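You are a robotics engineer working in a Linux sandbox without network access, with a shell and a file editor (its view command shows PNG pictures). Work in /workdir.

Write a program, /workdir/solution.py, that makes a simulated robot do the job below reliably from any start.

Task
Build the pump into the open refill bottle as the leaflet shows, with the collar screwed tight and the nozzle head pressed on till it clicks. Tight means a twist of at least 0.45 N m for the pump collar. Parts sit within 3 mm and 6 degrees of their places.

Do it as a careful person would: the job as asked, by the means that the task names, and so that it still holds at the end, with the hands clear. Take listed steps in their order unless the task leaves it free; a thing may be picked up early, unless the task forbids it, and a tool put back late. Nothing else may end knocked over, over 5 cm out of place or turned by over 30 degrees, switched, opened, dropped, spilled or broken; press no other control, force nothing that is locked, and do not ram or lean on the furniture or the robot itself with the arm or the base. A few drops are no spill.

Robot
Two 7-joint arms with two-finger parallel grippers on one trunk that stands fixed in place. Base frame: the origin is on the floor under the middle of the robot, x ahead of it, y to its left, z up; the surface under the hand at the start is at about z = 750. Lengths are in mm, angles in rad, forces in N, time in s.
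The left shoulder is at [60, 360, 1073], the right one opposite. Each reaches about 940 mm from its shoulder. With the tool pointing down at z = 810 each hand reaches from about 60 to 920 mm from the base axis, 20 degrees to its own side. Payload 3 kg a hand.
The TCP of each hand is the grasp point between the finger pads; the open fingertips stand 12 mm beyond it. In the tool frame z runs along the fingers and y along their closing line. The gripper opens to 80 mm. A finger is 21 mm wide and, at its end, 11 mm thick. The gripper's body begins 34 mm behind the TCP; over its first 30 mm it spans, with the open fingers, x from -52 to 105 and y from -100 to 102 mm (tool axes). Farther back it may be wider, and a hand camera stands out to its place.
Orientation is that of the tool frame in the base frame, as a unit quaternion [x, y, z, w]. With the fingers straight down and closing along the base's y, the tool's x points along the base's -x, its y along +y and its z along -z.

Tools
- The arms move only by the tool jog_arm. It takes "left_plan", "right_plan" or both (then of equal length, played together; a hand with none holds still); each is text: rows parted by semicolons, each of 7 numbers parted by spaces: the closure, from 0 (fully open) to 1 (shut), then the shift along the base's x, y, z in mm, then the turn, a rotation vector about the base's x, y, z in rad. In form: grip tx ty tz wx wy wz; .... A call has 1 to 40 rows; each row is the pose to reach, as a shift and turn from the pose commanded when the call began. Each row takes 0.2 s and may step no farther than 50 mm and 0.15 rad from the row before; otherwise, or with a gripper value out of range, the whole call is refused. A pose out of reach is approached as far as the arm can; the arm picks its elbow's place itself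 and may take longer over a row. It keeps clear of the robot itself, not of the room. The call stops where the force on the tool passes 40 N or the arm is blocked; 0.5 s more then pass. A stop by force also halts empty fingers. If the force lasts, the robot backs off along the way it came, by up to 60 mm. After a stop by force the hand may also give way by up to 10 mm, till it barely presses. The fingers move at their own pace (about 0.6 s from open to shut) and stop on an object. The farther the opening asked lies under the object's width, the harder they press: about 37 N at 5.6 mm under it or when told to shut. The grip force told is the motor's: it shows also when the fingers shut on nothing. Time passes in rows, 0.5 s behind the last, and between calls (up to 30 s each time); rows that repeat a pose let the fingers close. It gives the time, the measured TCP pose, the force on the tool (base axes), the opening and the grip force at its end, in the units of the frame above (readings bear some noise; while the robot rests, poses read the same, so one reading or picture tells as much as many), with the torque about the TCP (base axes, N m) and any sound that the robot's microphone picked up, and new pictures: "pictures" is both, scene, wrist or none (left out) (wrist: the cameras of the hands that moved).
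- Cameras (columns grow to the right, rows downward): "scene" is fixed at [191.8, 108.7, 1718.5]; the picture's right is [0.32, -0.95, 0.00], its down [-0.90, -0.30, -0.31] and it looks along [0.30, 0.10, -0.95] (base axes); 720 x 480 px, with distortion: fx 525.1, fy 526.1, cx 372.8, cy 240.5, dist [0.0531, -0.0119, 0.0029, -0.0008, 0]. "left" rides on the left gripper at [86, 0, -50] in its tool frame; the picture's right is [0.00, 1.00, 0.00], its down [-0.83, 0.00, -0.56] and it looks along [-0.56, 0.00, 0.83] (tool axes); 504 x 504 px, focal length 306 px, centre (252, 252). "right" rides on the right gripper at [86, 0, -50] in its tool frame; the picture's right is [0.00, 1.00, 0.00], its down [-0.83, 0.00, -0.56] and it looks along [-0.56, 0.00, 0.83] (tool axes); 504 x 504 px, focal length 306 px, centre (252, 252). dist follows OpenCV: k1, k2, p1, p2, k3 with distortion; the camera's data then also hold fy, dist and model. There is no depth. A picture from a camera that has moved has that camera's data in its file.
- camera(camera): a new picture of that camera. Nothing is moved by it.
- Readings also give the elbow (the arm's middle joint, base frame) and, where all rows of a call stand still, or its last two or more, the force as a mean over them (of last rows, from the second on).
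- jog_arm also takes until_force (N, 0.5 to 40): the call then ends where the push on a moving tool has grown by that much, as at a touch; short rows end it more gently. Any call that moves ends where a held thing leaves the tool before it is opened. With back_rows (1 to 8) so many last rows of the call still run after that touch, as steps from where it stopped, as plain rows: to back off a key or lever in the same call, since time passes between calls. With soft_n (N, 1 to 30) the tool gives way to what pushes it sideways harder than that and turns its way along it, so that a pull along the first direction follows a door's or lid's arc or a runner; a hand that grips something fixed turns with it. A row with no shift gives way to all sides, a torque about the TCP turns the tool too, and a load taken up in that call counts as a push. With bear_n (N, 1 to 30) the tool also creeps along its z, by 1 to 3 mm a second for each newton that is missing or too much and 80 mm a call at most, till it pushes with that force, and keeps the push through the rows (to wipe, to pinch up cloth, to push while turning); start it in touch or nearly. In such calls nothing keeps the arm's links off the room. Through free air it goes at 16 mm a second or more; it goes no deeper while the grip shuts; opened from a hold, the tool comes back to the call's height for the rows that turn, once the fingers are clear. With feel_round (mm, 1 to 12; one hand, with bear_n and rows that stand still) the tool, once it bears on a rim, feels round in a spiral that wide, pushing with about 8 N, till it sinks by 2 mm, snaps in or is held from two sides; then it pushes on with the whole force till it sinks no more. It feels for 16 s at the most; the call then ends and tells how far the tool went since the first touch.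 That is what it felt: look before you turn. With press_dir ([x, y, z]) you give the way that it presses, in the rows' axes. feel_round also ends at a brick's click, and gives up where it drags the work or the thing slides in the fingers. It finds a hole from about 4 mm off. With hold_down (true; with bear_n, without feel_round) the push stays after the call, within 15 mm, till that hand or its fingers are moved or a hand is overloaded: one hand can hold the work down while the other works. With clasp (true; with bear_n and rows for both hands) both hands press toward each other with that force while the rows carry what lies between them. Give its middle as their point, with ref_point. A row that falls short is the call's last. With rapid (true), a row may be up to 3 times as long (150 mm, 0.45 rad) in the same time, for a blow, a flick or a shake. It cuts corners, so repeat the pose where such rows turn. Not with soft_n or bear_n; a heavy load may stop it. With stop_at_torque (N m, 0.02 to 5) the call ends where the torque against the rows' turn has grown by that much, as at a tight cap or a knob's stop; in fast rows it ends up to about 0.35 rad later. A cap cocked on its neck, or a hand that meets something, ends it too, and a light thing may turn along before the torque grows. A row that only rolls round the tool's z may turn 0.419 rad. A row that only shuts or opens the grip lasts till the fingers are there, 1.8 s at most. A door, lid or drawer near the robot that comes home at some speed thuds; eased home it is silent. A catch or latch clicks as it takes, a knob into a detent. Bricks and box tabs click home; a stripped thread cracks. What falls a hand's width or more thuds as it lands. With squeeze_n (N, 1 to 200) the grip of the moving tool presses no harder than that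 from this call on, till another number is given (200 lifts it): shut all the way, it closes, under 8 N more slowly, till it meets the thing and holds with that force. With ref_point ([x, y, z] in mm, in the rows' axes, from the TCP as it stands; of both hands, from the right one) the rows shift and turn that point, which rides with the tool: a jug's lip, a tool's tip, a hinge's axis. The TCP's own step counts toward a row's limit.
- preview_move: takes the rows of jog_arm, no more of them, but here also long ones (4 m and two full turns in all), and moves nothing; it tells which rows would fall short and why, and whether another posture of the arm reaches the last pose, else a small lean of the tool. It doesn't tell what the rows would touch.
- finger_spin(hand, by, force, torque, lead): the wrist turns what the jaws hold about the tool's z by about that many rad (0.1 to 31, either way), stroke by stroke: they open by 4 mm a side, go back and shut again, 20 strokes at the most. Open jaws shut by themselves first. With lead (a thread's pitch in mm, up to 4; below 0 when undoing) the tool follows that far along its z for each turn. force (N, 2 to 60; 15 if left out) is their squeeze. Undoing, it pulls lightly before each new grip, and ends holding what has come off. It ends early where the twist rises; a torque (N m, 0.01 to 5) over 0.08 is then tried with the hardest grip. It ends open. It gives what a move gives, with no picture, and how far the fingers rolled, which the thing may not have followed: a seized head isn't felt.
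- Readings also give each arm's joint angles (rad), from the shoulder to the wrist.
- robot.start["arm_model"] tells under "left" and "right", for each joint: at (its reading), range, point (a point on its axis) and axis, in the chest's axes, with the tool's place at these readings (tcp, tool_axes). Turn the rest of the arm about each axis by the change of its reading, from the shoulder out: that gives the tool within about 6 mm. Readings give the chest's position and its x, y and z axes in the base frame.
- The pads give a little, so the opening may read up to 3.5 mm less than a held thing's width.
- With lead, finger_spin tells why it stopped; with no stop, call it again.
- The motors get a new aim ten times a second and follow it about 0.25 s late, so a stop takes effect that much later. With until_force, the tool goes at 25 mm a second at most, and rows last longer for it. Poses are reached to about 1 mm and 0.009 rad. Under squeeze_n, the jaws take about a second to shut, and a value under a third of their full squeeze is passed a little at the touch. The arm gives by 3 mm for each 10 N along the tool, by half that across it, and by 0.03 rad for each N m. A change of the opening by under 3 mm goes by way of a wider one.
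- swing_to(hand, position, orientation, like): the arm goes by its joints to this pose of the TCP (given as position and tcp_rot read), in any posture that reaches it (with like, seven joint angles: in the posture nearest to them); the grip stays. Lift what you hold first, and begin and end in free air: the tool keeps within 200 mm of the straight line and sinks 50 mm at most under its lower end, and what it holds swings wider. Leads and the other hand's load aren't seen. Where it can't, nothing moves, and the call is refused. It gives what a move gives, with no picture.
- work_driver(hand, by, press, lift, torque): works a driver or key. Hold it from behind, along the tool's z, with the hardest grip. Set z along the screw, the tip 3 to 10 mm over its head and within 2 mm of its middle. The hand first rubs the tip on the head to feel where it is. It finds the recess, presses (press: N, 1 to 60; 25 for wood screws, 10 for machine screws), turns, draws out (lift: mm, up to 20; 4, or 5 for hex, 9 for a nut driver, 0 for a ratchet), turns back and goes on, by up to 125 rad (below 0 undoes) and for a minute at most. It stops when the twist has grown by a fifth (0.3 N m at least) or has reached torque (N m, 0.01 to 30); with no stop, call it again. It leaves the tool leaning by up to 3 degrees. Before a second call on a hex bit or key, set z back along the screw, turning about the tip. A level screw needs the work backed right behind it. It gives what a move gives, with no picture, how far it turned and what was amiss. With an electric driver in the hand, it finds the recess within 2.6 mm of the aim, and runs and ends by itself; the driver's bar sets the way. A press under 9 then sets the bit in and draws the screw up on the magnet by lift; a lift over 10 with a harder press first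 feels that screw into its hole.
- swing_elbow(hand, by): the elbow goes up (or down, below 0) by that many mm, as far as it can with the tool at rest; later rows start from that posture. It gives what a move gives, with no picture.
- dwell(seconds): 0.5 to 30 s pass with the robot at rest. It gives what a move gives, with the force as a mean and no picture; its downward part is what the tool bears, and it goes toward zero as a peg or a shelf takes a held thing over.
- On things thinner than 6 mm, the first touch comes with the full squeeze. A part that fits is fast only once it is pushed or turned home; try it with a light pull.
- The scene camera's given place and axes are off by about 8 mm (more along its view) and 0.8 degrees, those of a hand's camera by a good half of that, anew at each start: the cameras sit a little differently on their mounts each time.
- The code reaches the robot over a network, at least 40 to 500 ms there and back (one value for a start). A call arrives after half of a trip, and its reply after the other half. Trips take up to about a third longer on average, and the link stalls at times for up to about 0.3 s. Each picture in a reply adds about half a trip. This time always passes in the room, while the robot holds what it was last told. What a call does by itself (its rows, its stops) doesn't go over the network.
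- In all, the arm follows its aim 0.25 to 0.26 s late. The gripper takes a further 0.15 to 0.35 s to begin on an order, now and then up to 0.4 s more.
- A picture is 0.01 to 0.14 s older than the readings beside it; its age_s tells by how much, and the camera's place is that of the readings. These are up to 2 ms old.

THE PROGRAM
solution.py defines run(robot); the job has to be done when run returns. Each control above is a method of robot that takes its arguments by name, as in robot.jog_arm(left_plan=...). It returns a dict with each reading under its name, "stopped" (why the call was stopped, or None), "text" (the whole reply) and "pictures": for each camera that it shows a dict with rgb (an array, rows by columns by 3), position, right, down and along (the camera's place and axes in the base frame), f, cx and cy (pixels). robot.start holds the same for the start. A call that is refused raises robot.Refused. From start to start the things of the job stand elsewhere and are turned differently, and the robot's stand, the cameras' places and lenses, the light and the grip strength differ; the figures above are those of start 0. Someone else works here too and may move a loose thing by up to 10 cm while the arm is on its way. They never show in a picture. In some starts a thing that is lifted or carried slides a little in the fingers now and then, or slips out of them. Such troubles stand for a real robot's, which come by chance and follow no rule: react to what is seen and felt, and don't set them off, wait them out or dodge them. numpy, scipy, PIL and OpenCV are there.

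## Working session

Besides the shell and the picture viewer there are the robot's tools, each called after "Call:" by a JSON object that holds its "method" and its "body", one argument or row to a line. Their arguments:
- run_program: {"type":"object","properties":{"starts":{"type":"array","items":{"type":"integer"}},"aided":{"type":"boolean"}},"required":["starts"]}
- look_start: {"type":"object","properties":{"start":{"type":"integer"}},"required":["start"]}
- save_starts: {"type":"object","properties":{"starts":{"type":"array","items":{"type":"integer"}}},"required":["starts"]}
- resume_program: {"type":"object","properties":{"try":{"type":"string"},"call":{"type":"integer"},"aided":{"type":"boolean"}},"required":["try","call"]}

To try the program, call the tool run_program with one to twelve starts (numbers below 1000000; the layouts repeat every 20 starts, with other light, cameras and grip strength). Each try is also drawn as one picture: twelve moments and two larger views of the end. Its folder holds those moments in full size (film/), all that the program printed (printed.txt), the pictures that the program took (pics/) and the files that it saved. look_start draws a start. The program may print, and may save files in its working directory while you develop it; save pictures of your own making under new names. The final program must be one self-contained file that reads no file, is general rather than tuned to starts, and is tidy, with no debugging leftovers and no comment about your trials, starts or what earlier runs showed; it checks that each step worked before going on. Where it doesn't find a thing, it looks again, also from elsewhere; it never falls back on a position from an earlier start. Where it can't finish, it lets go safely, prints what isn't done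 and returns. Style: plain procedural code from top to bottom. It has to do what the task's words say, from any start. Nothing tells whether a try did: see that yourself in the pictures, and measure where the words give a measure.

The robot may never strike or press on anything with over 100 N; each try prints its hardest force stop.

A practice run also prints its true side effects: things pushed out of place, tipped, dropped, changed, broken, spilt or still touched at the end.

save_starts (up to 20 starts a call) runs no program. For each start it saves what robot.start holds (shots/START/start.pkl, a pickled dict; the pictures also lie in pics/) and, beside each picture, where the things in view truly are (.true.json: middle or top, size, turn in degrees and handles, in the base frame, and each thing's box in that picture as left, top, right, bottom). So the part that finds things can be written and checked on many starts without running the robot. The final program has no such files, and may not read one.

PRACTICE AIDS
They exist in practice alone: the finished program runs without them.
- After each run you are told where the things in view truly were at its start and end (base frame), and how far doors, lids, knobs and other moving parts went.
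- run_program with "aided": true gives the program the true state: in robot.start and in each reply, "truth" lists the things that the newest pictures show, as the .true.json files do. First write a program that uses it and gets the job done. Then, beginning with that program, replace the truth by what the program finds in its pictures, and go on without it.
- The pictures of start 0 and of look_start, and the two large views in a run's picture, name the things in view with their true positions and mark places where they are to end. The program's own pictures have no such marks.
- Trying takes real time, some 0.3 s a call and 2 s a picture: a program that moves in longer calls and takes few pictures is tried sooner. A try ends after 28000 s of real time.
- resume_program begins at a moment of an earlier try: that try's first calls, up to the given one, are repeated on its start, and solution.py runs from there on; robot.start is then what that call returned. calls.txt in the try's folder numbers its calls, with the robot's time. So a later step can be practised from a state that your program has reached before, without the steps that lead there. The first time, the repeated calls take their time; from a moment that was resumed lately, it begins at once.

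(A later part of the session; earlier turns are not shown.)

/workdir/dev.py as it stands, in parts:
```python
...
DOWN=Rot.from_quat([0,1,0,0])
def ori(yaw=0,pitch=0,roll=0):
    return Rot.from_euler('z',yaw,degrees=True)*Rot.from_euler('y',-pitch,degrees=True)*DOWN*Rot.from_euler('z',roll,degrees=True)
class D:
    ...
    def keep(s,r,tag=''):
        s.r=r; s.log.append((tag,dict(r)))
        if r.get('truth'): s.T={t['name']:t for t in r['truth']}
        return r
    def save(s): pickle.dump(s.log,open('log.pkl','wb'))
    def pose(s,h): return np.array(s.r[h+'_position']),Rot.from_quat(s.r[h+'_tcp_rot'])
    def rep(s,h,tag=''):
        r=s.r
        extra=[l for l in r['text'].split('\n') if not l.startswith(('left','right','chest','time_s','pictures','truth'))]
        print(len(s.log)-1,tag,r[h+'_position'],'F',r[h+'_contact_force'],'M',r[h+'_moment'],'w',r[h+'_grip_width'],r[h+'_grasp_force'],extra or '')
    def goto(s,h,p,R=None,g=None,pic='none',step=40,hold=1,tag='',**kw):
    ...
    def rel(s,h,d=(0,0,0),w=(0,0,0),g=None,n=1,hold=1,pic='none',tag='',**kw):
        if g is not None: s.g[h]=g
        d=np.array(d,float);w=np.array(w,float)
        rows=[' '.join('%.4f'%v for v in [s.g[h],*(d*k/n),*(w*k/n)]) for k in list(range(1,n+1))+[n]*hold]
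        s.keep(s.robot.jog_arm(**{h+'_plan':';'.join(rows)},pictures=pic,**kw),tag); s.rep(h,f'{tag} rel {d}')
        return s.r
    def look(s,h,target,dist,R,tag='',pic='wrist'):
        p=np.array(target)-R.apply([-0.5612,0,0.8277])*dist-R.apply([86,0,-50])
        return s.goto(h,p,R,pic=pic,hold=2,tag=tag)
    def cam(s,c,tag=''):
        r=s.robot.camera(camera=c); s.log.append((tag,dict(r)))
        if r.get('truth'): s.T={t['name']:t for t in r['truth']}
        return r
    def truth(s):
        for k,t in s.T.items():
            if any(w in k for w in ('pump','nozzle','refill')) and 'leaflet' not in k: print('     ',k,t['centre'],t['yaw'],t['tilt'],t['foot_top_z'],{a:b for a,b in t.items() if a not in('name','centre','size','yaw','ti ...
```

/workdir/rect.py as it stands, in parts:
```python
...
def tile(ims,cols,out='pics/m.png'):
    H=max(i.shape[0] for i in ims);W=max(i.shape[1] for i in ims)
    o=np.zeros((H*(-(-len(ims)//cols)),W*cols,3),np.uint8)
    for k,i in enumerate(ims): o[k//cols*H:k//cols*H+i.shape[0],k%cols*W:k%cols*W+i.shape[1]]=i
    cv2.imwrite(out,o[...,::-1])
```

```bash
cd /workdir; cat > solution.py <<'E'
import sys; sys.path.insert(0,'/workdir')
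from dev import *
def run(robot):
    d=D(robot)
    try:
        B=np.array([492.6,29.4,896]); a=15
        d.goto('right',[400,-350,1050],DOWN)
        G=np.array([415.5,154.4,782])
        R=ori(0,a)
        d.goto('left',G+[0,0,200],R,g=0.5)
        d.goto('left',G+[0,0,40],R,pic='wrist')
        d.goto('left',G,R,step=10,pic='wrist')
        d.rel('left',g=1,hold=4,squeeze_n=25,pic='wrist'); d.truth()
        p,_=d.pose('left'); off=R.inv().apply(np.array([414.6,154.4,782])-p); print('off',off)
        d.rel('left',(0,0,60),n=4,pic='wrist'); d.truth()
        d.goto('left',G+[0,0,300],R)
        for yaw in (-90,-60,-30,0,30,60,90):
            R2=ori(yaw,a-90); p0,R0=d.pose('left'); w=(R2*R0.inv()).as_rotvec()
            print(yaw,robot.preview_move(left_plan=';'.join(' '.join('%.3f'%v for v in [1,*(B+[0,0,z]-p0),*w]) for z in (190,10)))['text'])
        R2=ori(-60,a-90)
        top=lambda z:B+[0,0,z]-R2.apply(off)
        d.goto('left',top(190),R2,pic='both'); d.truth(); print(d.r['left_joint angles'],d.r['left_elbow'])
        d.goto('left',top(160),R2,pic='both'); d.truth()
        d.goto('left',top(70),R2,step=15,pic='both',until_force=4); d.truth()
        d.goto('left',top(25),R2,step=5,pic='both',until_force=4); d.truth()
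        d.goto('left',top(10),R2,step=2,pic='both',until_force=3); d.truth(); print(d.r['left_joint angles'])
        d.rel('left',g=0.4,hold=3,pic='both'); d.truth()
        d.rel('left',(0,0,60),n=3,pic='both'); d.truth()
        d.goto('left',[450,300,1100],DOWN,g=0,pic='both'); d.truth()
    finally: d.save()
E
```

```text
(no output)
```

Call:
{"method": "run_program", "body": {
  "starts": [10],
  "aided": true
}}

```text
start 10: the program ran to its end; ended at 43 s after 22 calls; force stops 0; side effects: none; picture: runs/006_start10/film.png
truly, at the start (base frame, mm): pump barrel middle [490.0, 154.0, 782.0], turned -90.0 degrees; pump spring middle [375.0, -73.0, 776.0], turned -115.0 degrees; pump piston middle [601.0, -231.0, 776.0], turned 2.0 degrees; pump collar middle [463.0, -125.0, 774.0], turned 150.0 degrees; nozzle head middle [628.0, -111.0, 761.0], turned 131.0 degrees; refill bottle middle [493.0, 29.0, 826.0], turned -90.0 degrees; pump board middle [483.0, 29.0, 766.0], turned -90.0 degrees; bottle brush middle [478.0, -495.0, 812.0], turned -90.0 degrees; washed cap middle [411.0, -435.0, 767.0], turned -90.0 degrees; short peg middle [518.0, -450.0, 780.0], turned -90.0 degrees; long peg middle [593.0, -435.0, 795.0], turned -90.0 degrees; washed cap middle [411.0, -495.0, 767.0], turned -90.0 degrees; pump leaflet middle [837.0, -57.0, 883.0], turned -93.0 degrees; long peg middle [593.0, -495.0, 795.0], turned -90.0 degrees; peg board middle [503.0, -495.0, 764.0], turned -90.0 degrees; short peg middle [518.0, -540.0, 780.0], turned -90.0 degrees
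truly, at the end (base frame, mm): pump barrel middle [493.0, 29.0, 839.0], turned -149.0 degrees; pump spring middle [375.0, -73.0, 776.0], turned -115.0 degrees; pump piston middle [601.0, -231.0, 776.0], turned 2.0 degrees; pump collar middle [463.0, -125.0, 774.0], turned 150.0 degrees; nozzle head middle [628.0, -111.0, 761.0], turned 131.0 degrees; bottle brush middle [478.0, -495.0, 812.0], turned -90.0 degrees; washed cap middle [411.0, -435.0, 767.0], turned -90.0 degrees; short peg middle [518.0, -450.0, 780.0], turned -90.0 degrees; washed cap middle [411.0, -495.0, 767.0], turned -90.0 degrees; long peg middle [593.0, -435.0, 795.0], turned -90.0 degrees; peg board middle [503.0, -495.0, 764.0], turned -90.0 degrees; washed cap middle [411.0, -555.0, 767.0], turned -90.0 degrees; short peg middle [518.0, -540.0, 780.0], turned -90.0 degrees; long peg middle [593.0, -495.0, 795.0], turned -90.0 degrees; long peg middle [593.0, -555.0, 795.0], turned -90.0 degrees; refill bottle middle [493.0, 29.0, 826.0], turned -90.0 degrees
-111.0, 761.0] 131.0 0 [750.0, 772.0] 
      refill bottle [493.0, 29.0, 826.0] -90.0 0 [756.0, 896.0] 
      pump board [483.0, 29.0, 766.0] -90.0 0 [750.0, 781.0] 
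12  [492.9  29.5 906.3] [492.6, 28.9, 914.2] F [0.2, -0.5, 0.2] M [-0.02, -0.03, 0.04] w 21.3 21.4 ["stopped in row 6 (left hand): the force on the tool changed by as much as was asked; the commanded pose now lies on the row's line, as far along as the tool got"]
      pump barrel [492.0, 29.0, 839.0] -149.0 0 [764.0, 914.0] 
      pump spring [375.0, -73.0, 776.0] -115.0 0 [756.0, 796.0] 
      pump piston [601.0, -231.0, 776.0] 2.0 0 [750.0, 802.0] 
      pump collar [463.0, -125.0, 774.0] 150.0 0 [756.0, 791.0] 
      nozzle head [628.0, -111.0, 761.0] 131.0 0 [750.0, 772.0] 
      refill bottle [493.0, 29.0, 826.0] -90.0 0 [756.0, 896.0] 
      pump board [483.0, 29.0, 766.0] -90.0 0 [750.0, 781.0] 
[0.674, 1.152, 0.243, 0.85, -0.518, 2.45, -0.265]
13  rel [0. 0. 0.] [492.5, 28.9, 914.3] F [0.0, 0.2, 0.8] M [-0.02, 0.01, 0.0] w 48.4 0.2 
      pump barrel [493.0, 29.0, 839.0] -149.0 0 [764.0, 914.0] 
      pump spring [375.0, -73.0, 776.0] -115.0 0 [756.0, 796.0] 
      pump piston [601.0, -231.0, 776.0] 2.0 0 [750.0, 802.0] 
      pump collar [463.0, -125.0, 774.0] 150.0 0 [756.0, 791.0] 
      nozzle head [628.0, -111.0, 761.0] 131.0 0 [750.0, 772.0] 
      refill bottle [493.0, 29.0, 826.0] -90.0 0 [756.0, 896.0] 
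      pump board [483.0, 29.0, 766.0] -90.0 0 [750.0, 781.0] 
14  rel [ 0.  0. 60.] [492.8, 29.4, 974.4] F [-0.6, -0.7, 0.3] M [0.0, 0.05, -0.03] w 48.4 0.2 
      pump barrel [493.0, 29.0, 839.0] -149.0 0 [764.0, 914.0] 
      pump spring [375.0, -73.0, 776.0] -115.0 0 [756.0, 796.0] 
      pump piston [601.0, -231.0, 776.0] 2.0 0 [750.0, 802.0] 
      pump collar [463.0, -125.0, 774.0] 150.0 0 [756.0, 791.0] 
      nozzle head [628.0, -111.0, 761.0] 131.0 0 [750.0, 772.0] 
      refill bottle [493.0, 29.0, 826.0] -90.0 0 [756.0, 896.0] 
      pump board [483.0, 29.0, 766.0] -90.0 0 [750.0, 781.0] 
15  [ 450  300 1100] [447.4, 299.2, 1099.7] F [-0.5, -0.3, 0.0] M [-0.03, -0.01, 0.02] w 80.0 0.0 
      pump barrel [493.0, 29.0, 839.0] -149.0 0 [764.0, 914.0] 
      pump spring [375.0, -73.0, 776.0] -115.0 0 [756.0, 796.0] 
      pump piston [601.0, -231.0, 776.0] 2.0 0 [750.0, 802.0] 
      pump collar [463.0, -125.0, 774.0] 150.0 0 [756.0, 791.0] 
      nozzle head [628.0, -111.0, 761.0] 131.0 0 [750.0, 772.0] 
      refill bottle [493.0, 29.0, 826.0] -90.0 0 [756.0, 896.0]
```

```bash
cd /workdir; grep -v -E "spring|piston|collar|nozzle|board|refill" runs/006_start10/printed.txt | cut -c1-200 | head -34; cat > lv.py <<'E'
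import pickle,sys,numpy as np,cv2
from rect import tile
L=pickle.load(open(sys.argv[1]+'/log.pkl','rb')); ims=[]
for a in sys.argv[3:]:
    i,c=a.split(':'); c={'l':'left','r':'right','s':'scene'}[c]; m=L[int(i)][1]['pictures'][c]['rgb']
    m=m[::-1,::-1] if c!='scene' else m[:,108:612]
    m=np.ascontiguousarray(m); cv2.putText(m,a,(3,14),0,.5,(255,0,0)); ims.append(m)
tile(ims,int(sys.argv[2]))
E
python3 lv.py runs/006_start10 3 5:l 8:l 8:s 9:l 12:l 12:s
```

```text
1  [ 400 -350 1050] [399.6, -349.8, 1050.0] F [-1.3, -0.7, -1.3] M [0.02, -0.02, -0.03] w 80.0 0.1 
2  [415.5 154.4 982. ] [415.2, 154.9, 982.1] F [0.1, -1.1, -0.4] M [-0.02, 0.0, 0.02] w 39.8 0.1 
3  [415.5 154.4 822. ] [417.7, 154.3, 822.1] F [-0.3, -0.6, -0.8] M [-0.02, -0.02, 0.0] w 39.8 0.1 
4  [415.5 154.4 782. ] [414.2, 154.7, 782.0] F [0.2, 0.6, -0.1] M [0.05, 0.0, 0.0] w 39.8 0.0 
5  rel [0. 0. 0.] [414.3, 154.7, 782.1] F [0.1, -0.1, -0.6] M [-0.01, -0.01, 0.02] w 21.2 20.8 
      pump barrel [490.0, 154.0, 782.0] -90.0 90 [764.0, 800.0] 
off [-0.26389584 -0.3         0.1742383 ]
6  rel [ 0.  0. 60.] [413.4, 154.1, 840.8] F [-0.2, -0.3, 0.3] M [-0.02, -0.01, 0.02] w 21.2 21.2 
      pump barrel [489.0, 154.0, 841.0] -90.0 90 [823.0, 859.0] 
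7  [ 415.5  154.4 1082. ] [414.3, 153.7, 1085.3] F [0.5, -0.1, 0.3] M [0.04, 0.0, 0.04] w 21.2 21.5 
-90 every row is in reach
-60 every row is in reach
-30 left hand would fall short: row 1, 2 (row 1: the arm is stretched; short by 9.0 mm and 0.087 rad; no clear posture reaches the last pose from here; it does with the tool turned by [-0.105, -0.367,
0 every row is in reach
30 every row is in reach
60 every row is in reach
90 every row is in reach
8  [ 492.9   29.5 1086.3] [494.4, 31.1, 1083.9] F [-0.2, 0.0, 1.0] M [-0.05, -0.05, 0.0] w 21.2 21.6 
      pump barrel [495.0, 31.0, 1008.0] -149.0 0 [933.0, 1083.0] 
[0.724, 1.031, 0.227, 0.644, -0.675, 2.744, -0.49] [279.9, 137.9, 1163.5]
9  [ 492.9   29.5 1056.3] [493.3, 28.9, 1057.1] F [0.1, 0.3, 0.4] M [0.0, 0.02, -0.02] w 21.2 21.9 
      pump barrel [493.0, 29.0, 981.0] -149.0 0 [906.0, 1056.0] 
10  [492.9  29.5 966.3] [493.1, 29.3, 965.0] F [0.3, -0.4, 0.5] M [0.0, -0.02, 0.01] w 21.2 21.5 
      pump barrel [493.0, 30.0, 889.0] -149.0 0 [814.0, 964.0] 
11  [492.9  29.5 921.3] [492.1, 29.8, 921.1] F [-0.1, 0.8, -0.1] M [-0.03, 0.0, -0.03] w 21.2 21.7 
      pump barrel [493.0, 30.0, 846.0] -149.0 1 [771.0, 921.0] 
12  [492.9  29.5 906.3] [492.6, 28.9, 914.2] F [0.2, -0.5, 0.2] M [-0.02, -0.03, 0.04] w 21.3 21.4 ["stopped in row 6 (left hand): the force on the tool changed by as much as was asked; the commanded 
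      pump barrel [492.0, 29.0, 839.0] -149.0 0 [764.0, 914.0] 
[0.674, 1.152, 0.243, 0.85, -0.518, 2.45, -0.265]
13  rel [0. 0. 0.] [492.5, 28.9, 914.3] F [0.0, 0.2, 0.8] M [-0.02, 0.01, 0.0] w 48.4 0.2 
      pump barrel [493.0, 29.0, 839.0] -149.0 0 [764.0, 914.0] 
14  rel [ 0.  0. 60.] [492.8, 29.4, 974.4] F [-0.6, -0.7, 0.3] M [0.0, 0.05, -0.03] w 48.4 0.2 
      pump barrel [493.0, 29.0, 839.0] -149.0 0 [764.0, 914.0] 
15  [ 450  300 1100] [447.4, 299.2, 1099.7] F [-0.5, -0.3, 0.0] M [-0.03, -0.01, 0.02] w 80.0 0.0 
```

View /workdir/pics/m.png

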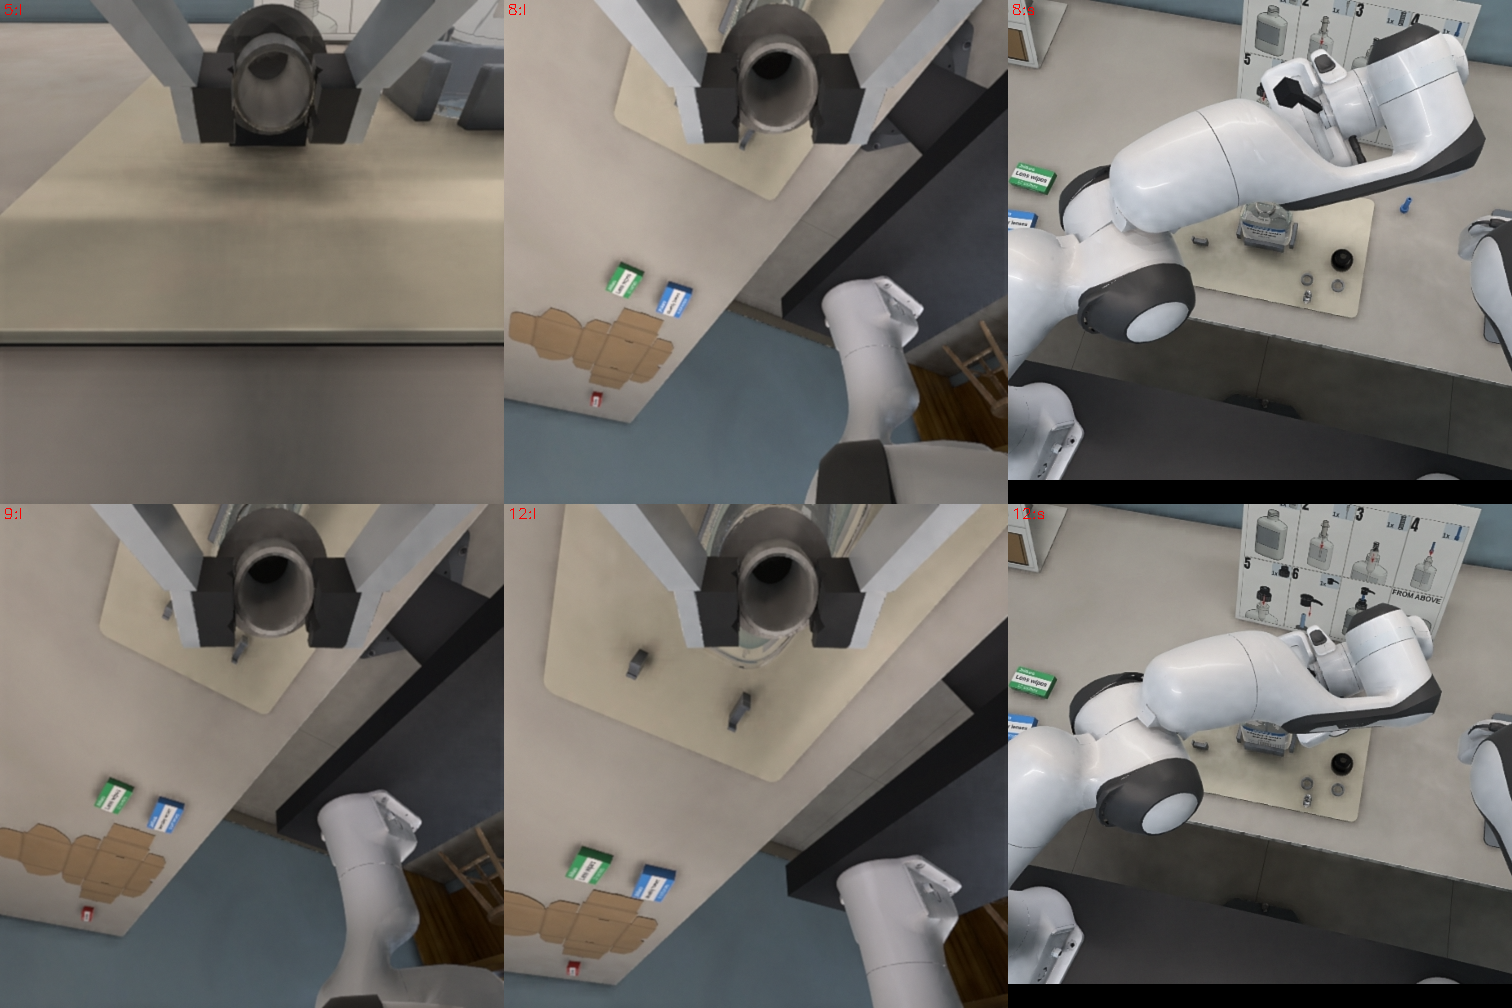

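```bash
cd /workdir; python3 - <<'E'
s=open('dev.py').read()
s=s.replace("    def truth(s):\n        for k,t in s.T.items():\n            if any(w in k for w in ('pump','nozzle','refill')) and 'leaflet' not in k:","""    def fine(s,h,p,R,n=3,**kw):
        for k in range(n):
            s.goto(h,p,R,**kw)
            if np.linalg.norm(s.pose(h)[0]-p)<0.35: break
    def truth(s,*names):
        for k,t in s.T.items():
            if any(w in k for w in names or ('pump','nozzle','refill')) and 'leaflet' not in k:""")
s=s.replace("extra or '')","[e[:230] for e in extra] or '')")
open('dev.py','w').write(s)
E
cat > solution.py <<'E'
import sys; sys.path.insert(0,'/workdir')
from dev import *
def run(robot):
    d=D(robot)
    try:
        B=np.array([492.6,29.4,0])
        d.look('left',B+[0,0,925],220,ori(-90,40))
        R=ori(0,0); h='right'
        S=np.array([374.8,-73,0])
        d.goto(h,S+[0,0,900],R,g=0.55)
        d.fine(h,S+[0,0,820],R,pic='wrist')
        d.fine(h,S+[0,0,796],R,step=10)
        d.rel(h,g=1,hold=4,squeeze_n=10,pic='wrist'); d.truth('spring')
        d.rel(h,(0,0,200),n=8,pic='wrist'); d.truth('spring')
        d.fine(h,B+[0,0,965],R); d.cam('left'); d.cam(h); d.truth('spring','barrel')
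        d.goto(h,B+[0,0,928],R,step=3,until_force=3,pic='wrist'); d.cam('left'); d.truth('spring','barrel')
        d.rel(h,g=0.65,hold=3,pic='wrist'); d.cam('left'); d.truth('spring','barrel')
        d.rel(h,(0,0,60),n=3,pic='wrist'); d.truth('spring','barrel')
        S=np.array([600.6,-231.6,0])
        d.goto(h,S+[0,0,980],R,g=0.55)
        d.fine(h,S+[0,0,830],R,pic='wrist')
        d.fine(h,S+[0,0,792],R,step=10)
        d.rel(h,g=1,hold=4,squeeze_n=20,pic='wrist'); d.truth('piston')
        d.rel(h,(0,0,200),n=8,pic='wrist'); d.truth('piston')
        d.fine(h,B+[0,0,965],R); d.cam('left'); d.cam(h); d.truth('spring','barrel','piston')
        d.goto(h,B+[0,0,935],R,step=2,until_force=3,pic='wrist'); d.cam('left'); d.truth('spring','barrel','piston')
        d.rel(h,g=0.65,hold=3,pic='wrist'); d.cam('left'); d.truth('spring','barrel','piston')
        d.rel(h,(0,0,60),n=3,pic='wrist'); d.cam('left');d.truth('spring','barrel','piston')
    finally: d.save()
E
```

```text
(no output)
```

Call:
{"method": "resume_program", "body": {
  "try": "runs/006_start10",
  "call": 22,
  "aided": true
}}

```text
start 10: the program ran to its end; ended at 111 s after 40 calls; force stops 0; side effects: none; picture: runs/007_start10/film.png
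truly, at the start (base frame, mm): pump barrel middle [490.0, 154.0, 782.0], turned -90.0 degrees; pump spring middle [375.0, -73.0, 776.0], turned -115.0 degrees; pump piston middle [601.0, -231.0, 776.0], turned 2.0 degrees; pump collar middle [463.0, -125.0, 774.0], turned 150.0 degrees; nozzle head middle [628.0, -111.0, 761.0], turned 131.0 degrees; refill bottle middle [493.0, 29.0, 826.0], turned -90.0 degrees; pump board middle [483.0, 29.0, 766.0], turned -90.0 degrees; bottle brush middle [478.0, -495.0, 812.0], turned -90.0 degrees; washed cap middle [411.0, -435.0, 767.0], turned -90.0 degrees; short peg middle [518.0, -450.0, 780.0], turned -90.0 degrees; long peg middle [593.0, -435.0, 795.0], turned -90.0 degrees; washed cap middle [411.0, -495.0, 767.0], turned -90.0 degrees; pump leaflet middle [837.0, -57.0, 883.0], turned -93.0 degrees; long peg middle [593.0, -495.0, 795.0], turned -90.0 degrees; peg board middle [503.0, -495.0, 764.0], turned -90.0 degrees; short peg middle [518.0, -540.0, 780.0], turned -90.0 degrees
truly, at the end (base frame, mm): pump barrel middle [493.0, 29.0, 839.0], turned -150.0 degrees; pump piston middle [493.0, 29.0, 926.0], turned 3.0 degrees; pump collar middle [463.0, -125.0, 774.0], turned 150.0 degrees; nozzle head middle [628.0, -111.0, 761.0], turned 131.0 degrees; refill bottle middle [493.0, 29.0, 826.0], turned -90.0 degrees; pump board middle [483.0, 29.0, 766.0], turned -90.0 degrees; pump leaflet middle [837.0, -57.0, 883.0], turned -93.0 degrees
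 [0.3, 1.2, 0.4] M [-0.02, 0.02, 0.01] w 36.2 0.1 
22  [ 600.6 -231.6  830. ] [600.7, -228.9, 830.6] F [-1.0, 0.8, -0.4] M [-0.02, 0.0, 0.03] w 36.2 0.1 
23  [ 600.6 -231.6  830. ] [600.3, -232.7, 829.7] F [0.3, 0.2, -0.1] M [0.01, 0.0, 0.01] w 36.2 0.0 
24  [ 600.6 -231.6  830. ] [600.2, -231.4, 831.4] F [0.2, 0.1, 0.4] M [-0.01, -0.02, 0.0] w 36.2 0.0 
25  [ 600.6 -231.6  792. ] [600.2, -231.7, 790.7] F [-0.9, 0.4, -1.1] M [-0.02, -0.01, 0.01] w 36.2 0.1 
26  [ 600.6 -231.6  792. ] [600.0, -231.7, 792.3] F [-0.1, 0.6, -0.5] M [0.01, 0.0, -0.02] w 36.2 0.0 
27  [ 600.6 -231.6  792. ] [601.1, -232.6, 791.9] F [-0.7, 0.7, -0.3] M [0.0, -0.04, -0.04] w 36.2 0.0 
28  rel [0. 0. 0.] [601.1, -232.4, 792.1] F [0.5, -1.2, 0.1] M [-0.02, -0.01, -0.01] w 8.9 22.2 
      pump piston [601.0, -233.0, 777.0] 3.0 1 [750.0, 803.0] 
29  rel [  0.   0. 200.] [601.0, -230.9, 992.3] F [0.3, -0.1, 0.1] M [-0.01, 0.0, 0.01] w 8.9 23.0 
      pump piston [600.0, -231.0, 977.0] 3.0 1 [951.0, 1003.0] 
30  [492.6  29.4 965. ] [490.2, 28.8, 963.4] F [0.2, -0.6, 0.1] M [-0.01, -0.03, 0.0] w 8.9 22.0 
31  [492.6  29.4 965. ] [493.4, 29.2, 965.9] F [-0.4, -0.7, 0.4] M [0.09, 0.02, -0.04] w 8.9 22.2 
32  [492.6  29.4 965. ] [492.8, 29.2, 964.9] F [-0.6, -0.5, -0.3] M [0.02, -0.02, 0.04] w 8.9 22.3 
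      pump barrel [492.0, 29.0, 839.0] -150.0 0 [764.0, 914.0] 
      pump spring [492.0, 29.0, 880.0] -114.0 0 [860.0, 900.0] 
      pump piston [492.0, 29.0, 949.0] 3.0 0 [923.0, 975.0] 
35  [492.6  29.4 935. ] [493.8, 29.0, 941.5] F [0.4, 0.0, 1.0] M [0.0, -0.01, 0.0] w 8.9 22.1 ["stopped in row 15 (right hand): the force on the tool changed by as much as was asked; the commanded pose now lies on the row's line, as far along as the tool got"]
      pump barrel [493.0, 29.0, 839.0] -150.0 0 [764.0, 914.0] 
      pump spring [493.0, 29.0, 880.0] -114.0 0 [860.0, 900.0] 
      pump piston [493.0, 29.0, 926.0] 3.0 0 [900.0, 952.0] 
37  rel [0. 0. 0.] [493.8, 29.0, 941.5] F [0.7, -0.3, -0.2] M [-0.02, -0.02, -0.02] w 27.8 0.0 
      pump barrel [493.0, 29.0, 839.0] -150.0 0 [764.0, 914.0] 
      pump spring [493.0, 29.0, 880.0] -114.0 0 [860.0, 900.0] 
      pump piston [493.0, 29.0, 926.0] 3.0 0 [900.0, 952.0] 
39  rel [ 0.  0. 60.] [494.1, 25.8, 999.6] F [0.5, -7.3, -3.7] M [0.13, 0.01, -0.07] w 27.8 0.1 
      pump barrel [493.0, 29.0, 839.0] -150.0 0 [764.0, 914.0] 
      pump spring [493.0, 29.0, 880.0] -114.0 0 [860.0, 900.0] 
      pump piston [493.0, 29.0, 926.0] 3.0 0 [900.0, 952.0]
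```

```bash
cd /workdir; head -24 runs/007_start10/printed.txt | cut -c1-130; tail -3 runs/007_start10/calls.txt; python3 lv.py runs/007_start10 3 14:l 15:r 33:l 34:r 39:r 40:l 2>&1 || python3 - <<'E'
import pickle
L=pickle.load(open('/workdir/runs/007_start10/log.pkl','rb'))
print([(i,list(r['pictures'])) for i,(t,r) in enumerate(L) if r['pictures']])
E
```

```text
1  [ 492.6  143.  1002.1] [494.2, 142.8, 1002.9] F [-0.7, 0.7, 0.1] M [-0.03, -0.01, -0.02] w 80.1 0.0 
2  [374.8 -73.  900. ] [374.9, -71.4, 899.5] F [0.1, 0.0, 0.2] M [0.01, 0.0, 0.01] w 36.1 0.0 
3  [374.8 -73.  820. ] [373.9, -74.2, 819.1] F [-0.7, 0.5, 0.7] M [0.0, -0.02, -0.01] w 36.1 0.1 
4  [374.8 -73.  820. ] [375.2, -72.4, 820.7] F [-0.1, 0.8, -1.0] M [0.0, 0.02, -0.01] w 36.1 0.1 
5  [374.8 -73.  820. ] [374.4, -73.5, 821.1] F [-0.6, 0.4, -0.1] M [-0.02, 0.03, 0.01] w 36.1 0.1 
6  [374.8 -73.  796. ] [375.2, -73.4, 796.0] F [-0.1, 0.6, -0.7] M [0.0, 0.02, 0.0] w 36.1 0.2 
7  [374.8 -73.  796. ] [374.7, -73.4, 796.0] F [0.3, 0.6, 0.1] M [0.02, -0.02, 0.03] w 36.1 0.0 
8  [374.8 -73.  796. ] [374.9, -73.4, 796.0] F [-0.2, -0.1, 1.1] M [0.01, 0.03, -0.02] w 36.1 0.1 
9  rel [0. 0. 0.] [374.9, -73.4, 796.0] F [-0.8, -0.3, -0.2] M [0.01, -0.01, -0.01] w 14.3 8.6 
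      pump spring [375.0, -73.0, 776.0] -115.0 0 [756.0, 796.0] 
10  rel [  0.   0. 200.] [375.1, -73.1, 993.3] F [0.1, -0.4, -0.2] M [-0.01, 0.01, 0.01] w 14.3 8.2 
      pump spring [375.0, -73.0, 974.0] -115.0 0 [954.0, 994.0] 
11  [492.6  29.4 965. ] [494.2, 29.9, 965.5] F [-0.3, -1.9, -1.1] M [0.1, 0.06, -0.04] w 14.3 8.0 
12  [492.6  29.4 965. ] [492.2, 29.5, 965.3] F [0.3, -1.0, -1.6] M [-0.03, 0.07, -0.06] w 14.3 9.2 
13  [492.6  29.4 965. ] [491.8, 30.0, 965.4] F [-0.2, -1.8, -2.5] M [-0.09, 0.01, -0.04] w 14.3 8.3 
      pump barrel [492.0, 29.0, 839.0] -150.0 0 [764.0, 914.0] 
      pump spring [492.0, 30.0, 945.0] -114.0 1 [925.0, 965.0] 
16  [492.6  29.4 928. ] [491.8, 28.6, 929.4] F [-0.7, -0.6, -0.1] M [-0.02, 0.02, 0.0] w 14.3 8.6 
      pump barrel [492.0, 29.0, 839.0] -150.0 0 [764.0, 914.0] 
      pump spring [492.0, 29.0, 910.0] -114.0 1 [889.0, 930.0] 
18  rel [0. 0. 0.] [491.8, 28.7, 929.5] F [0.6, -0.2, 0.2] M [0.0, 0.0, 0.03] w 28.1 0.0 
      pump barrel [492.0, 29.0, 839.0] -150.0 0 [764.0, 914.0] 
      pump spring [492.0, 29.0, 880.0] -114.0 0 [860.0, 900.0] 
20  rel [ 0.  0. 60.] [491.9, 26.1, 985.8] F [1.4, -6.5, -6.7] M [-0.08, -0.03, 0.01] w 28.1 0.0 
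60 108.2 s camera
61 110.0 s jog_arm
62 110.5 s camera
```

```bash
cd /workdir; ls -la pics/m.png
```

```text
-rw-r--r-- 1 agent agent 1950257 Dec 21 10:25 pics/m.png
```

View /workdir/pics/m.png

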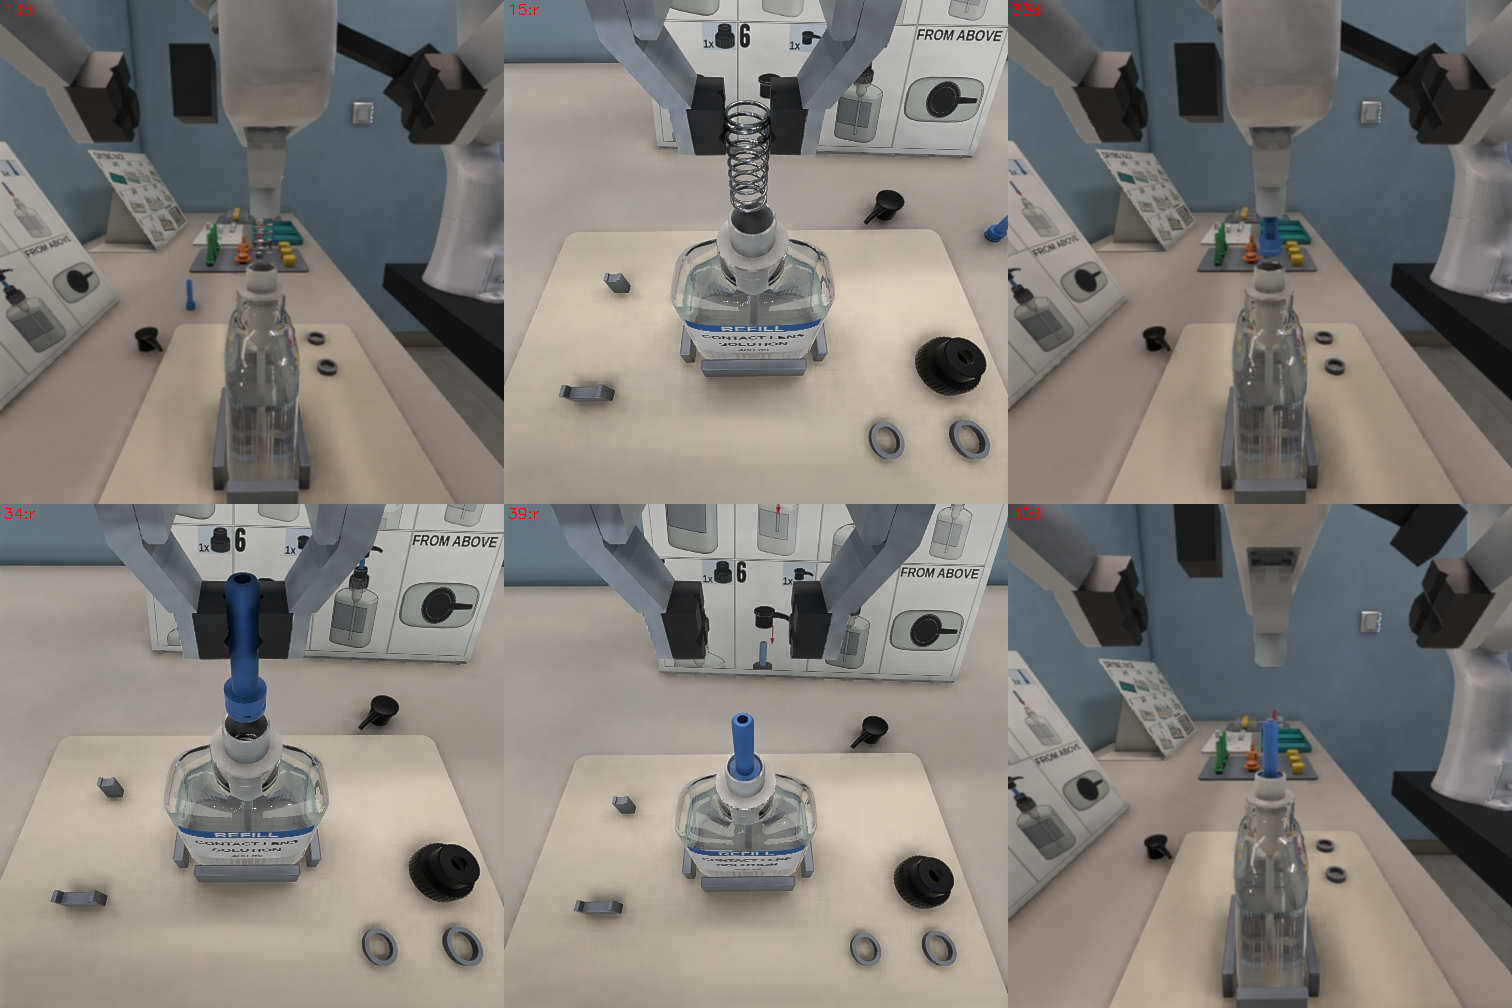

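```bash
cd /workdir; cat > solution.py <<'E'
import sys; sys.path.insert(0,'/workdir')
from dev import *
def run(robot):
    d=D(robot); d.keep(robot.dwell(seconds=0.5))
    try:
        B=np.array([492.6,29.2,0])
        d.look('left',B+[0,0,935],300,ori(-90,45))
        R=ori(0,0); h='right'
        for yaw in (0,-45,-90,90):
            d.goto(h,B+[0,-40,1010],ori(yaw),g=0); d.cam('left','hand')
        R=ori(90,0)
        S=np.array([462.8,-124.8,0])
        d.goto(h,S+[0,0,1000],R,g=0.3)
        d.fine(h,S+[0,0,820],R,n=1,pic='wrist')
        d.fine(h,S+[0,0,787],R,n=2,step=10)
        d.rel(h,g=1,hold=4,squeeze_n=30,pic='wrist'); d.truth('collar')
        d.rel(h,(0,0,230),n=8,pic='wrist'); d.truth('collar')
        R=ori(0,0)
        d.goto(h,B+[0,0,1010],R)
        d.fine(h,B+[0,0,990],R); d.cam('left'); d.cam(h); d.truth('collar','piston')
        d.goto(h,B+[0,0,955],R,step=2,until_force=3,pic='wrist'); d.cam('left'); d.truth('collar','piston')
        d.goto(h,B+[0,0,910],R,step=2,until_force=4,pic='wrist'); d.cam('left'); d.truth()
        for k in range(3):
            r=d.keep(robot.finger_spin(hand=h,by=8,force=30,torque=0.6,lead=3)); d.rep(h,'spin'); print([l for l in r['text'].split('\n') if not l.startswith(('left','chest','truth'))]); d.cam('left'); d.truth('collar','refill','board','piston')
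    finally: d.save()
E
```

```text
(no output)
```

Call:
{"method": "resume_program", "body": {
  "try": "runs/007_start10",
  "call": 61,
  "aided": true
}}

```text
start 10: the program ran to its end; ended at 161 s after 32 calls; force stops 0; side effects: rp piston is still touched; picture: runs/008_start10/film.png
truly, at the start (base frame, mm): pump barrel middle [490.0, 154.0, 782.0], turned -90.0 degrees; pump spring middle [375.0, -73.0, 776.0], turned -115.0 degrees; pump piston middle [601.0, -231.0, 776.0], turned 2.0 degrees; pump collar middle [463.0, -125.0, 774.0], turned 150.0 degrees; nozzle head middle [628.0, -111.0, 761.0], turned 131.0 degrees; refill bottle middle [493.0, 29.0, 826.0], turned -90.0 degrees; pump board middle [483.0, 29.0, 766.0], turned -90.0 degrees; bottle brush middle [478.0, -495.0, 812.0], turned -90.0 degrees; washed cap middle [411.0, -435.0, 767.0], turned -90.0 degrees; short peg middle [518.0, -450.0, 780.0], turned -90.0 degrees; long peg middle [593.0, -435.0, 795.0], turned -90.0 degrees; washed cap middle [411.0, -495.0, 767.0], turned -90.0 degrees; pump leaflet middle [837.0, -57.0, 883.0], turned -93.0 degrees; long peg middle [593.0, -495.0, 795.0], turned -90.0 degrees; peg board middle [503.0, -495.0, 764.0], turned -90.0 degrees; short peg middle [518.0, -540.0, 780.0], turned -90.0 degrees
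truly, at the end (base frame, mm): pump barrel middle [494.0, 29.0, 839.0], turned -150.0 degrees; pump piston middle [494.0, 29.0, 926.0], turned 2.0 degrees; pump collar middle [463.0, -125.0, 774.0], turned 150.0 degrees; nozzle head middle [628.0, -111.0, 761.0], turned 131.0 degrees; refill bottle middle [493.0, 29.0, 826.0], turned -90.0 degrees; pump board middle [483.0, 29.0, 766.0], turned -90.0 degrees; pump leaflet middle [837.0, -57.0, 883.0], turned -93.0 degrees; wipes box middle [513.0, 530.0, 758.0], turned -95.0 degrees; lens box middle [408.0, 535.0, 759.0], turned -86.0 degrees
'time_s: 154.3', 'right_position: [493.3, 28.3, 963.7]', 'right_tcp_rot: [-0.001, 1.0, 0.0, 0.002]', 'right_contact_force: [0.2, 0.8, 0.6]', 'right_mean force: [0.02, 0.08, 0.29]', 'right_moment: [-0.01, 0.01, -0.01]', 'right_grip_width: 0.3', 'right_grasp_force: 21.9', 'right_joint angles: [1.951, 1.417, -1.7, 1.96, 1.379, 1.628, -0.026]', 'right_elbow: [18.8, -41.9, 1134.6]', 'fingers rolled: 0.0', 'strokes: 0', 'stopped: the jaws are shut, and hold nothing']
      pump piston [494.0, 29.0, 926.0] 2.0 0 [900.0, 952.0] 
      pump collar [463.0, -125.0, 774.0] 150.0 0 [756.0, 791.0] 
      refill bottle [493.0, 29.0, 826.0] -90.0 0 [756.0, 896.0] 
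      pump board [483.0, 29.0, 766.0] -90.0 0 [750.0, 781.0] 
29 spin [493.3, 28.3, 963.7] F [0.5, -0.1, -0.8] M [-0.01, 0.0, 0.03] w 0.3 22.7 ['fingers rolled: 0.0', 'strokes: 0', 'stopped: the jaws are shut, and hold nothing']
['time_s: 157.2', 'right_position: [493.3, 28.3, 963.7]', 'right_tcp_rot: [-0.001, 1.0, 0.0, 0.002]', 'right_contact_force: [0.5, -0.1, -0.8]', 'right_mean force: [0.13, -0.02, 0.35]', 'right_moment: [-0.01, 0.0, 0.03]', 'right_grip_width: 0.3', 'right_grasp_force: 22.7', 'right_joint angles: [1.951, 1.417, -1.7, 1.96, 1.379, 1.628, -0.026]', 'right_elbow: [18.8, -41.9, 1134.6]', 'fingers rolled: 0.0', 'strokes: 0', 'stopped: the jaws are shut, and hold nothing']
      pump piston [494.0, 29.0, 926.0] 2.0 0 [900.0, 952.0] 
      pump collar [463.0, -125.0, 774.0] 150.0 0 [756.0, 791.0] 
      refill bottle [493.0, 29.0, 826.0] -90.0 0 [756.0, 896.0] 
      pump board [483.0, 29.0, 766.0] -90.0 0 [750.0, 781.0] 
31 spin [493.3, 28.3, 963.7] F [-0.3, -0.3, 1.0] M [-0.01, 0.03, -0.01] w 0.3 22.1 ['fingers rolled: 0.0', 'strokes: 0', 'stopped: the jaws are shut, and hold nothing']
['time_s: 160.0', 'right_position: [493.3, 28.3, 963.7]', 'right_tcp_rot: [-0.001, 1.0, 0.0, 0.002]', 'right_contact_force: [-0.3, -0.3, 1.0]', 'right_mean force: [-0.21, -0.01, 0.27]', 'right_moment: [-0.01, 0.03, -0.01]', 'right_grip_width: 0.3', 'right_grasp_force: 22.1', 'right_joint angles: [1.951, 1.417, -1.7, 1.96, 1.379, 1.628, -0.026]', 'right_elbow: [18.8, -41.9, 1134.6]', 'fingers rolled: 0.0', 'strokes: 0', 'stopped: the jaws are shut, and hold nothing']
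      pump piston [494.0, 29.0, 926.0] 2.0 0 [900.0, 952.0] 
      pump collar [463.0, -125.0, 774.0] 150.0 0 [756.0, 791.0] 
      refill bottle [493.0, 29.0, 826.0] -90.0 0 [756.0, 896.0] 
      pump board [483.0, 29.0, 766.0] -90.0 0 [750.0, 781.0]
```

```bash
cd /workdir; head -26 runs/008_start10/printed.txt | cut -c1-330; python3 lv.py runs/008_start10 2 4:l 6:l 8:l 10:l
```

```text
2  [ 492.6  227.7 1017. ] [490.7, 226.0, 1014.2] F [-0.8, -0.4, 0.1] M [0.02, -0.04, -0.01] w 80.1 0.1 
3  [ 492.6  -10.8 1010. ] [493.8, -10.4, 1009.2] F [-0.1, -0.3, 0.4] M [-0.01, 0.01, 0.0] w 80.2 0.0 
5  [ 492.6  -10.8 1010. ] [491.0, -10.9, 1010.9] F [0.8, -1.0, 0.1] M [0.02, -0.01, -0.03] w 80.2 0.0 
7  [ 492.6  -10.8 1010. ] [492.1, -10.6, 1010.1] F [1.0, 0.2, 0.5] M [0.01, 0.03, -0.01] w 80.2 0.1 
9  [ 492.6  -10.8 1010. ] [493.1, -11.3, 1010.1] F [-0.1, 0.2, -0.9] M [0.01, -0.01, -0.03] w 80.2 0.1 
11  [ 462.8 -124.8 1000. ] [493.4, -12.0, 1010.3] F [0.4, 1.0, 0.1] M [0.01, 0.0, 0.01] w 56.3 0.0 
12  [ 462.8 -124.8  820. ] [492.5, -13.3, 1010.2] F [-0.2, -0.3, -0.3] M [0.01, -0.01, 0.0] w 56.3 0.2 
13  [ 462.8 -124.8  787. ] [492.8, -14.5, 1009.2] F [-0.2, 0.6, -0.4] M [-0.02, 0.01, -0.01] w 56.3 0.1 
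14  [ 462.8 -124.8  787. ] [493.0, -15.4, 1009.5] F [0.0, -0.8, -0.1] M [-0.03, 0.02, -0.02] w 56.3 0.0 
15  rel [0. 0. 0.] [492.9, -15.2, 1008.8] F [0.1, -0.2, -0.1] M [-0.01, -0.02, -0.02] w 0.3 22.0 
      pump collar [463.0, -125.0, 774.0] 150.0 0 [756.0, 791.0] 
16  rel [  0.   0. 230.] [493.5, -16.1, 1209.6] F [0.0, 0.2, 0.8] M [0.05, -0.03, -0.03] w 0.3 21.7 
      pump collar [463.0, -125.0, 774.0] 150.0 0 [756.0, 791.0] 
17  [ 492.6   29.2 1010. ] [492.8, 29.9, 1008.7] F [0.3, 0.0, 1.3] M [-0.03, -0.04, 0.0] w 0.3 22.2 
18  [492.6  29.2 990. ] [492.3, 28.8, 989.9] F [-0.5, -0.5, -0.3] M [-0.02, -0.02, -0.01] w 0.3 22.0 
19  [492.6  29.2 990. ] [492.4, 28.6, 989.9] F [0.7, -0.3, 1.4] M [-0.02, 0.0, 0.0] w 0.3 21.5 
20  [492.6  29.2 990. ] [493.1, 30.0, 990.9] F [-0.6, 0.4, 0.0] M [0.02, -0.02, 0.02] w 0.3 22.1 
      pump piston [494.0, 29.0, 926.0] 2.0 0 [900.0, 952.0] 
      pump collar [463.0, -125.0, 774.0] 150.0 0 [756.0, 791.0] 
23  [492.6  29.2 955. ] [493.1, 28.2, 963.7] F [0.6, -0.2, 0.8] M [0.03, -0.03, -0.01] w 0.3 22.1 ["stopped in row 15 (right hand): the force on the tool changed by as much as was asked; the commanded pose now lies on the row's line, as far along as the tool got"]
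      pump piston [494.0, 29.0, 926.0] 2.0 0 [900.0, 952.0] 
      pump collar [463.0, -125.0, 774.0] 150.0 0 [756.0, 791.0] 
25  [492.6  29.2 910. ] [493.3, 28.3, 963.7] F [-0.1, -0.6, 0.7] M [-0.02, -0.01, 0.03] w 0.3 22.2 ["stopped in row 2 (right hand): the force on the tool changed by as much as was asked; the commanded pose now lies on the row's line, as far along as the tool got"]
      pump barrel [494.0, 29.0, 839.0] -150.0 0 [764.0, 914.0] 
      pump spring [493.0, 29.0, 880.0] -114.0 0 [860.0, 900.0] 
      pump piston [494.0, 29.0, 926.0] 2.0 0 [900.0, 952.0] 
```

View /workdir/pics/m.png

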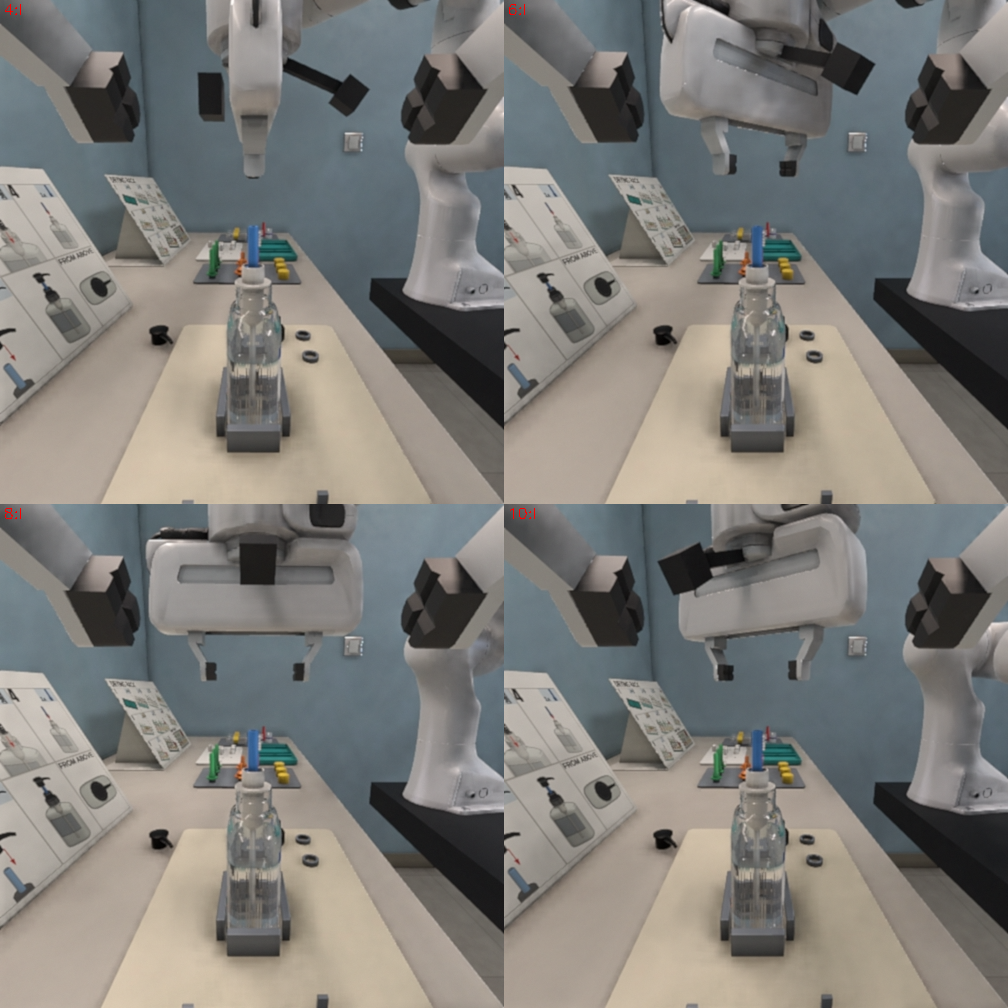

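```bash
cd /workdir; python3 - <<'E'
s=open('solution.py').read()
s=s.replace("for yaw in (0,-45,-90,90):","for yaw in (0,45,90,135):")
s=s.replace("range(3):","range(2):")
s=s.replace("print([l for l in r['text'].split('\\n') if not l.startswith(('left','chest','truth'))]); ","print(r['right_joint angles'],r['time_s']); ")
open('solution.py','w').write(s)
E
```

```text
(no output)
```

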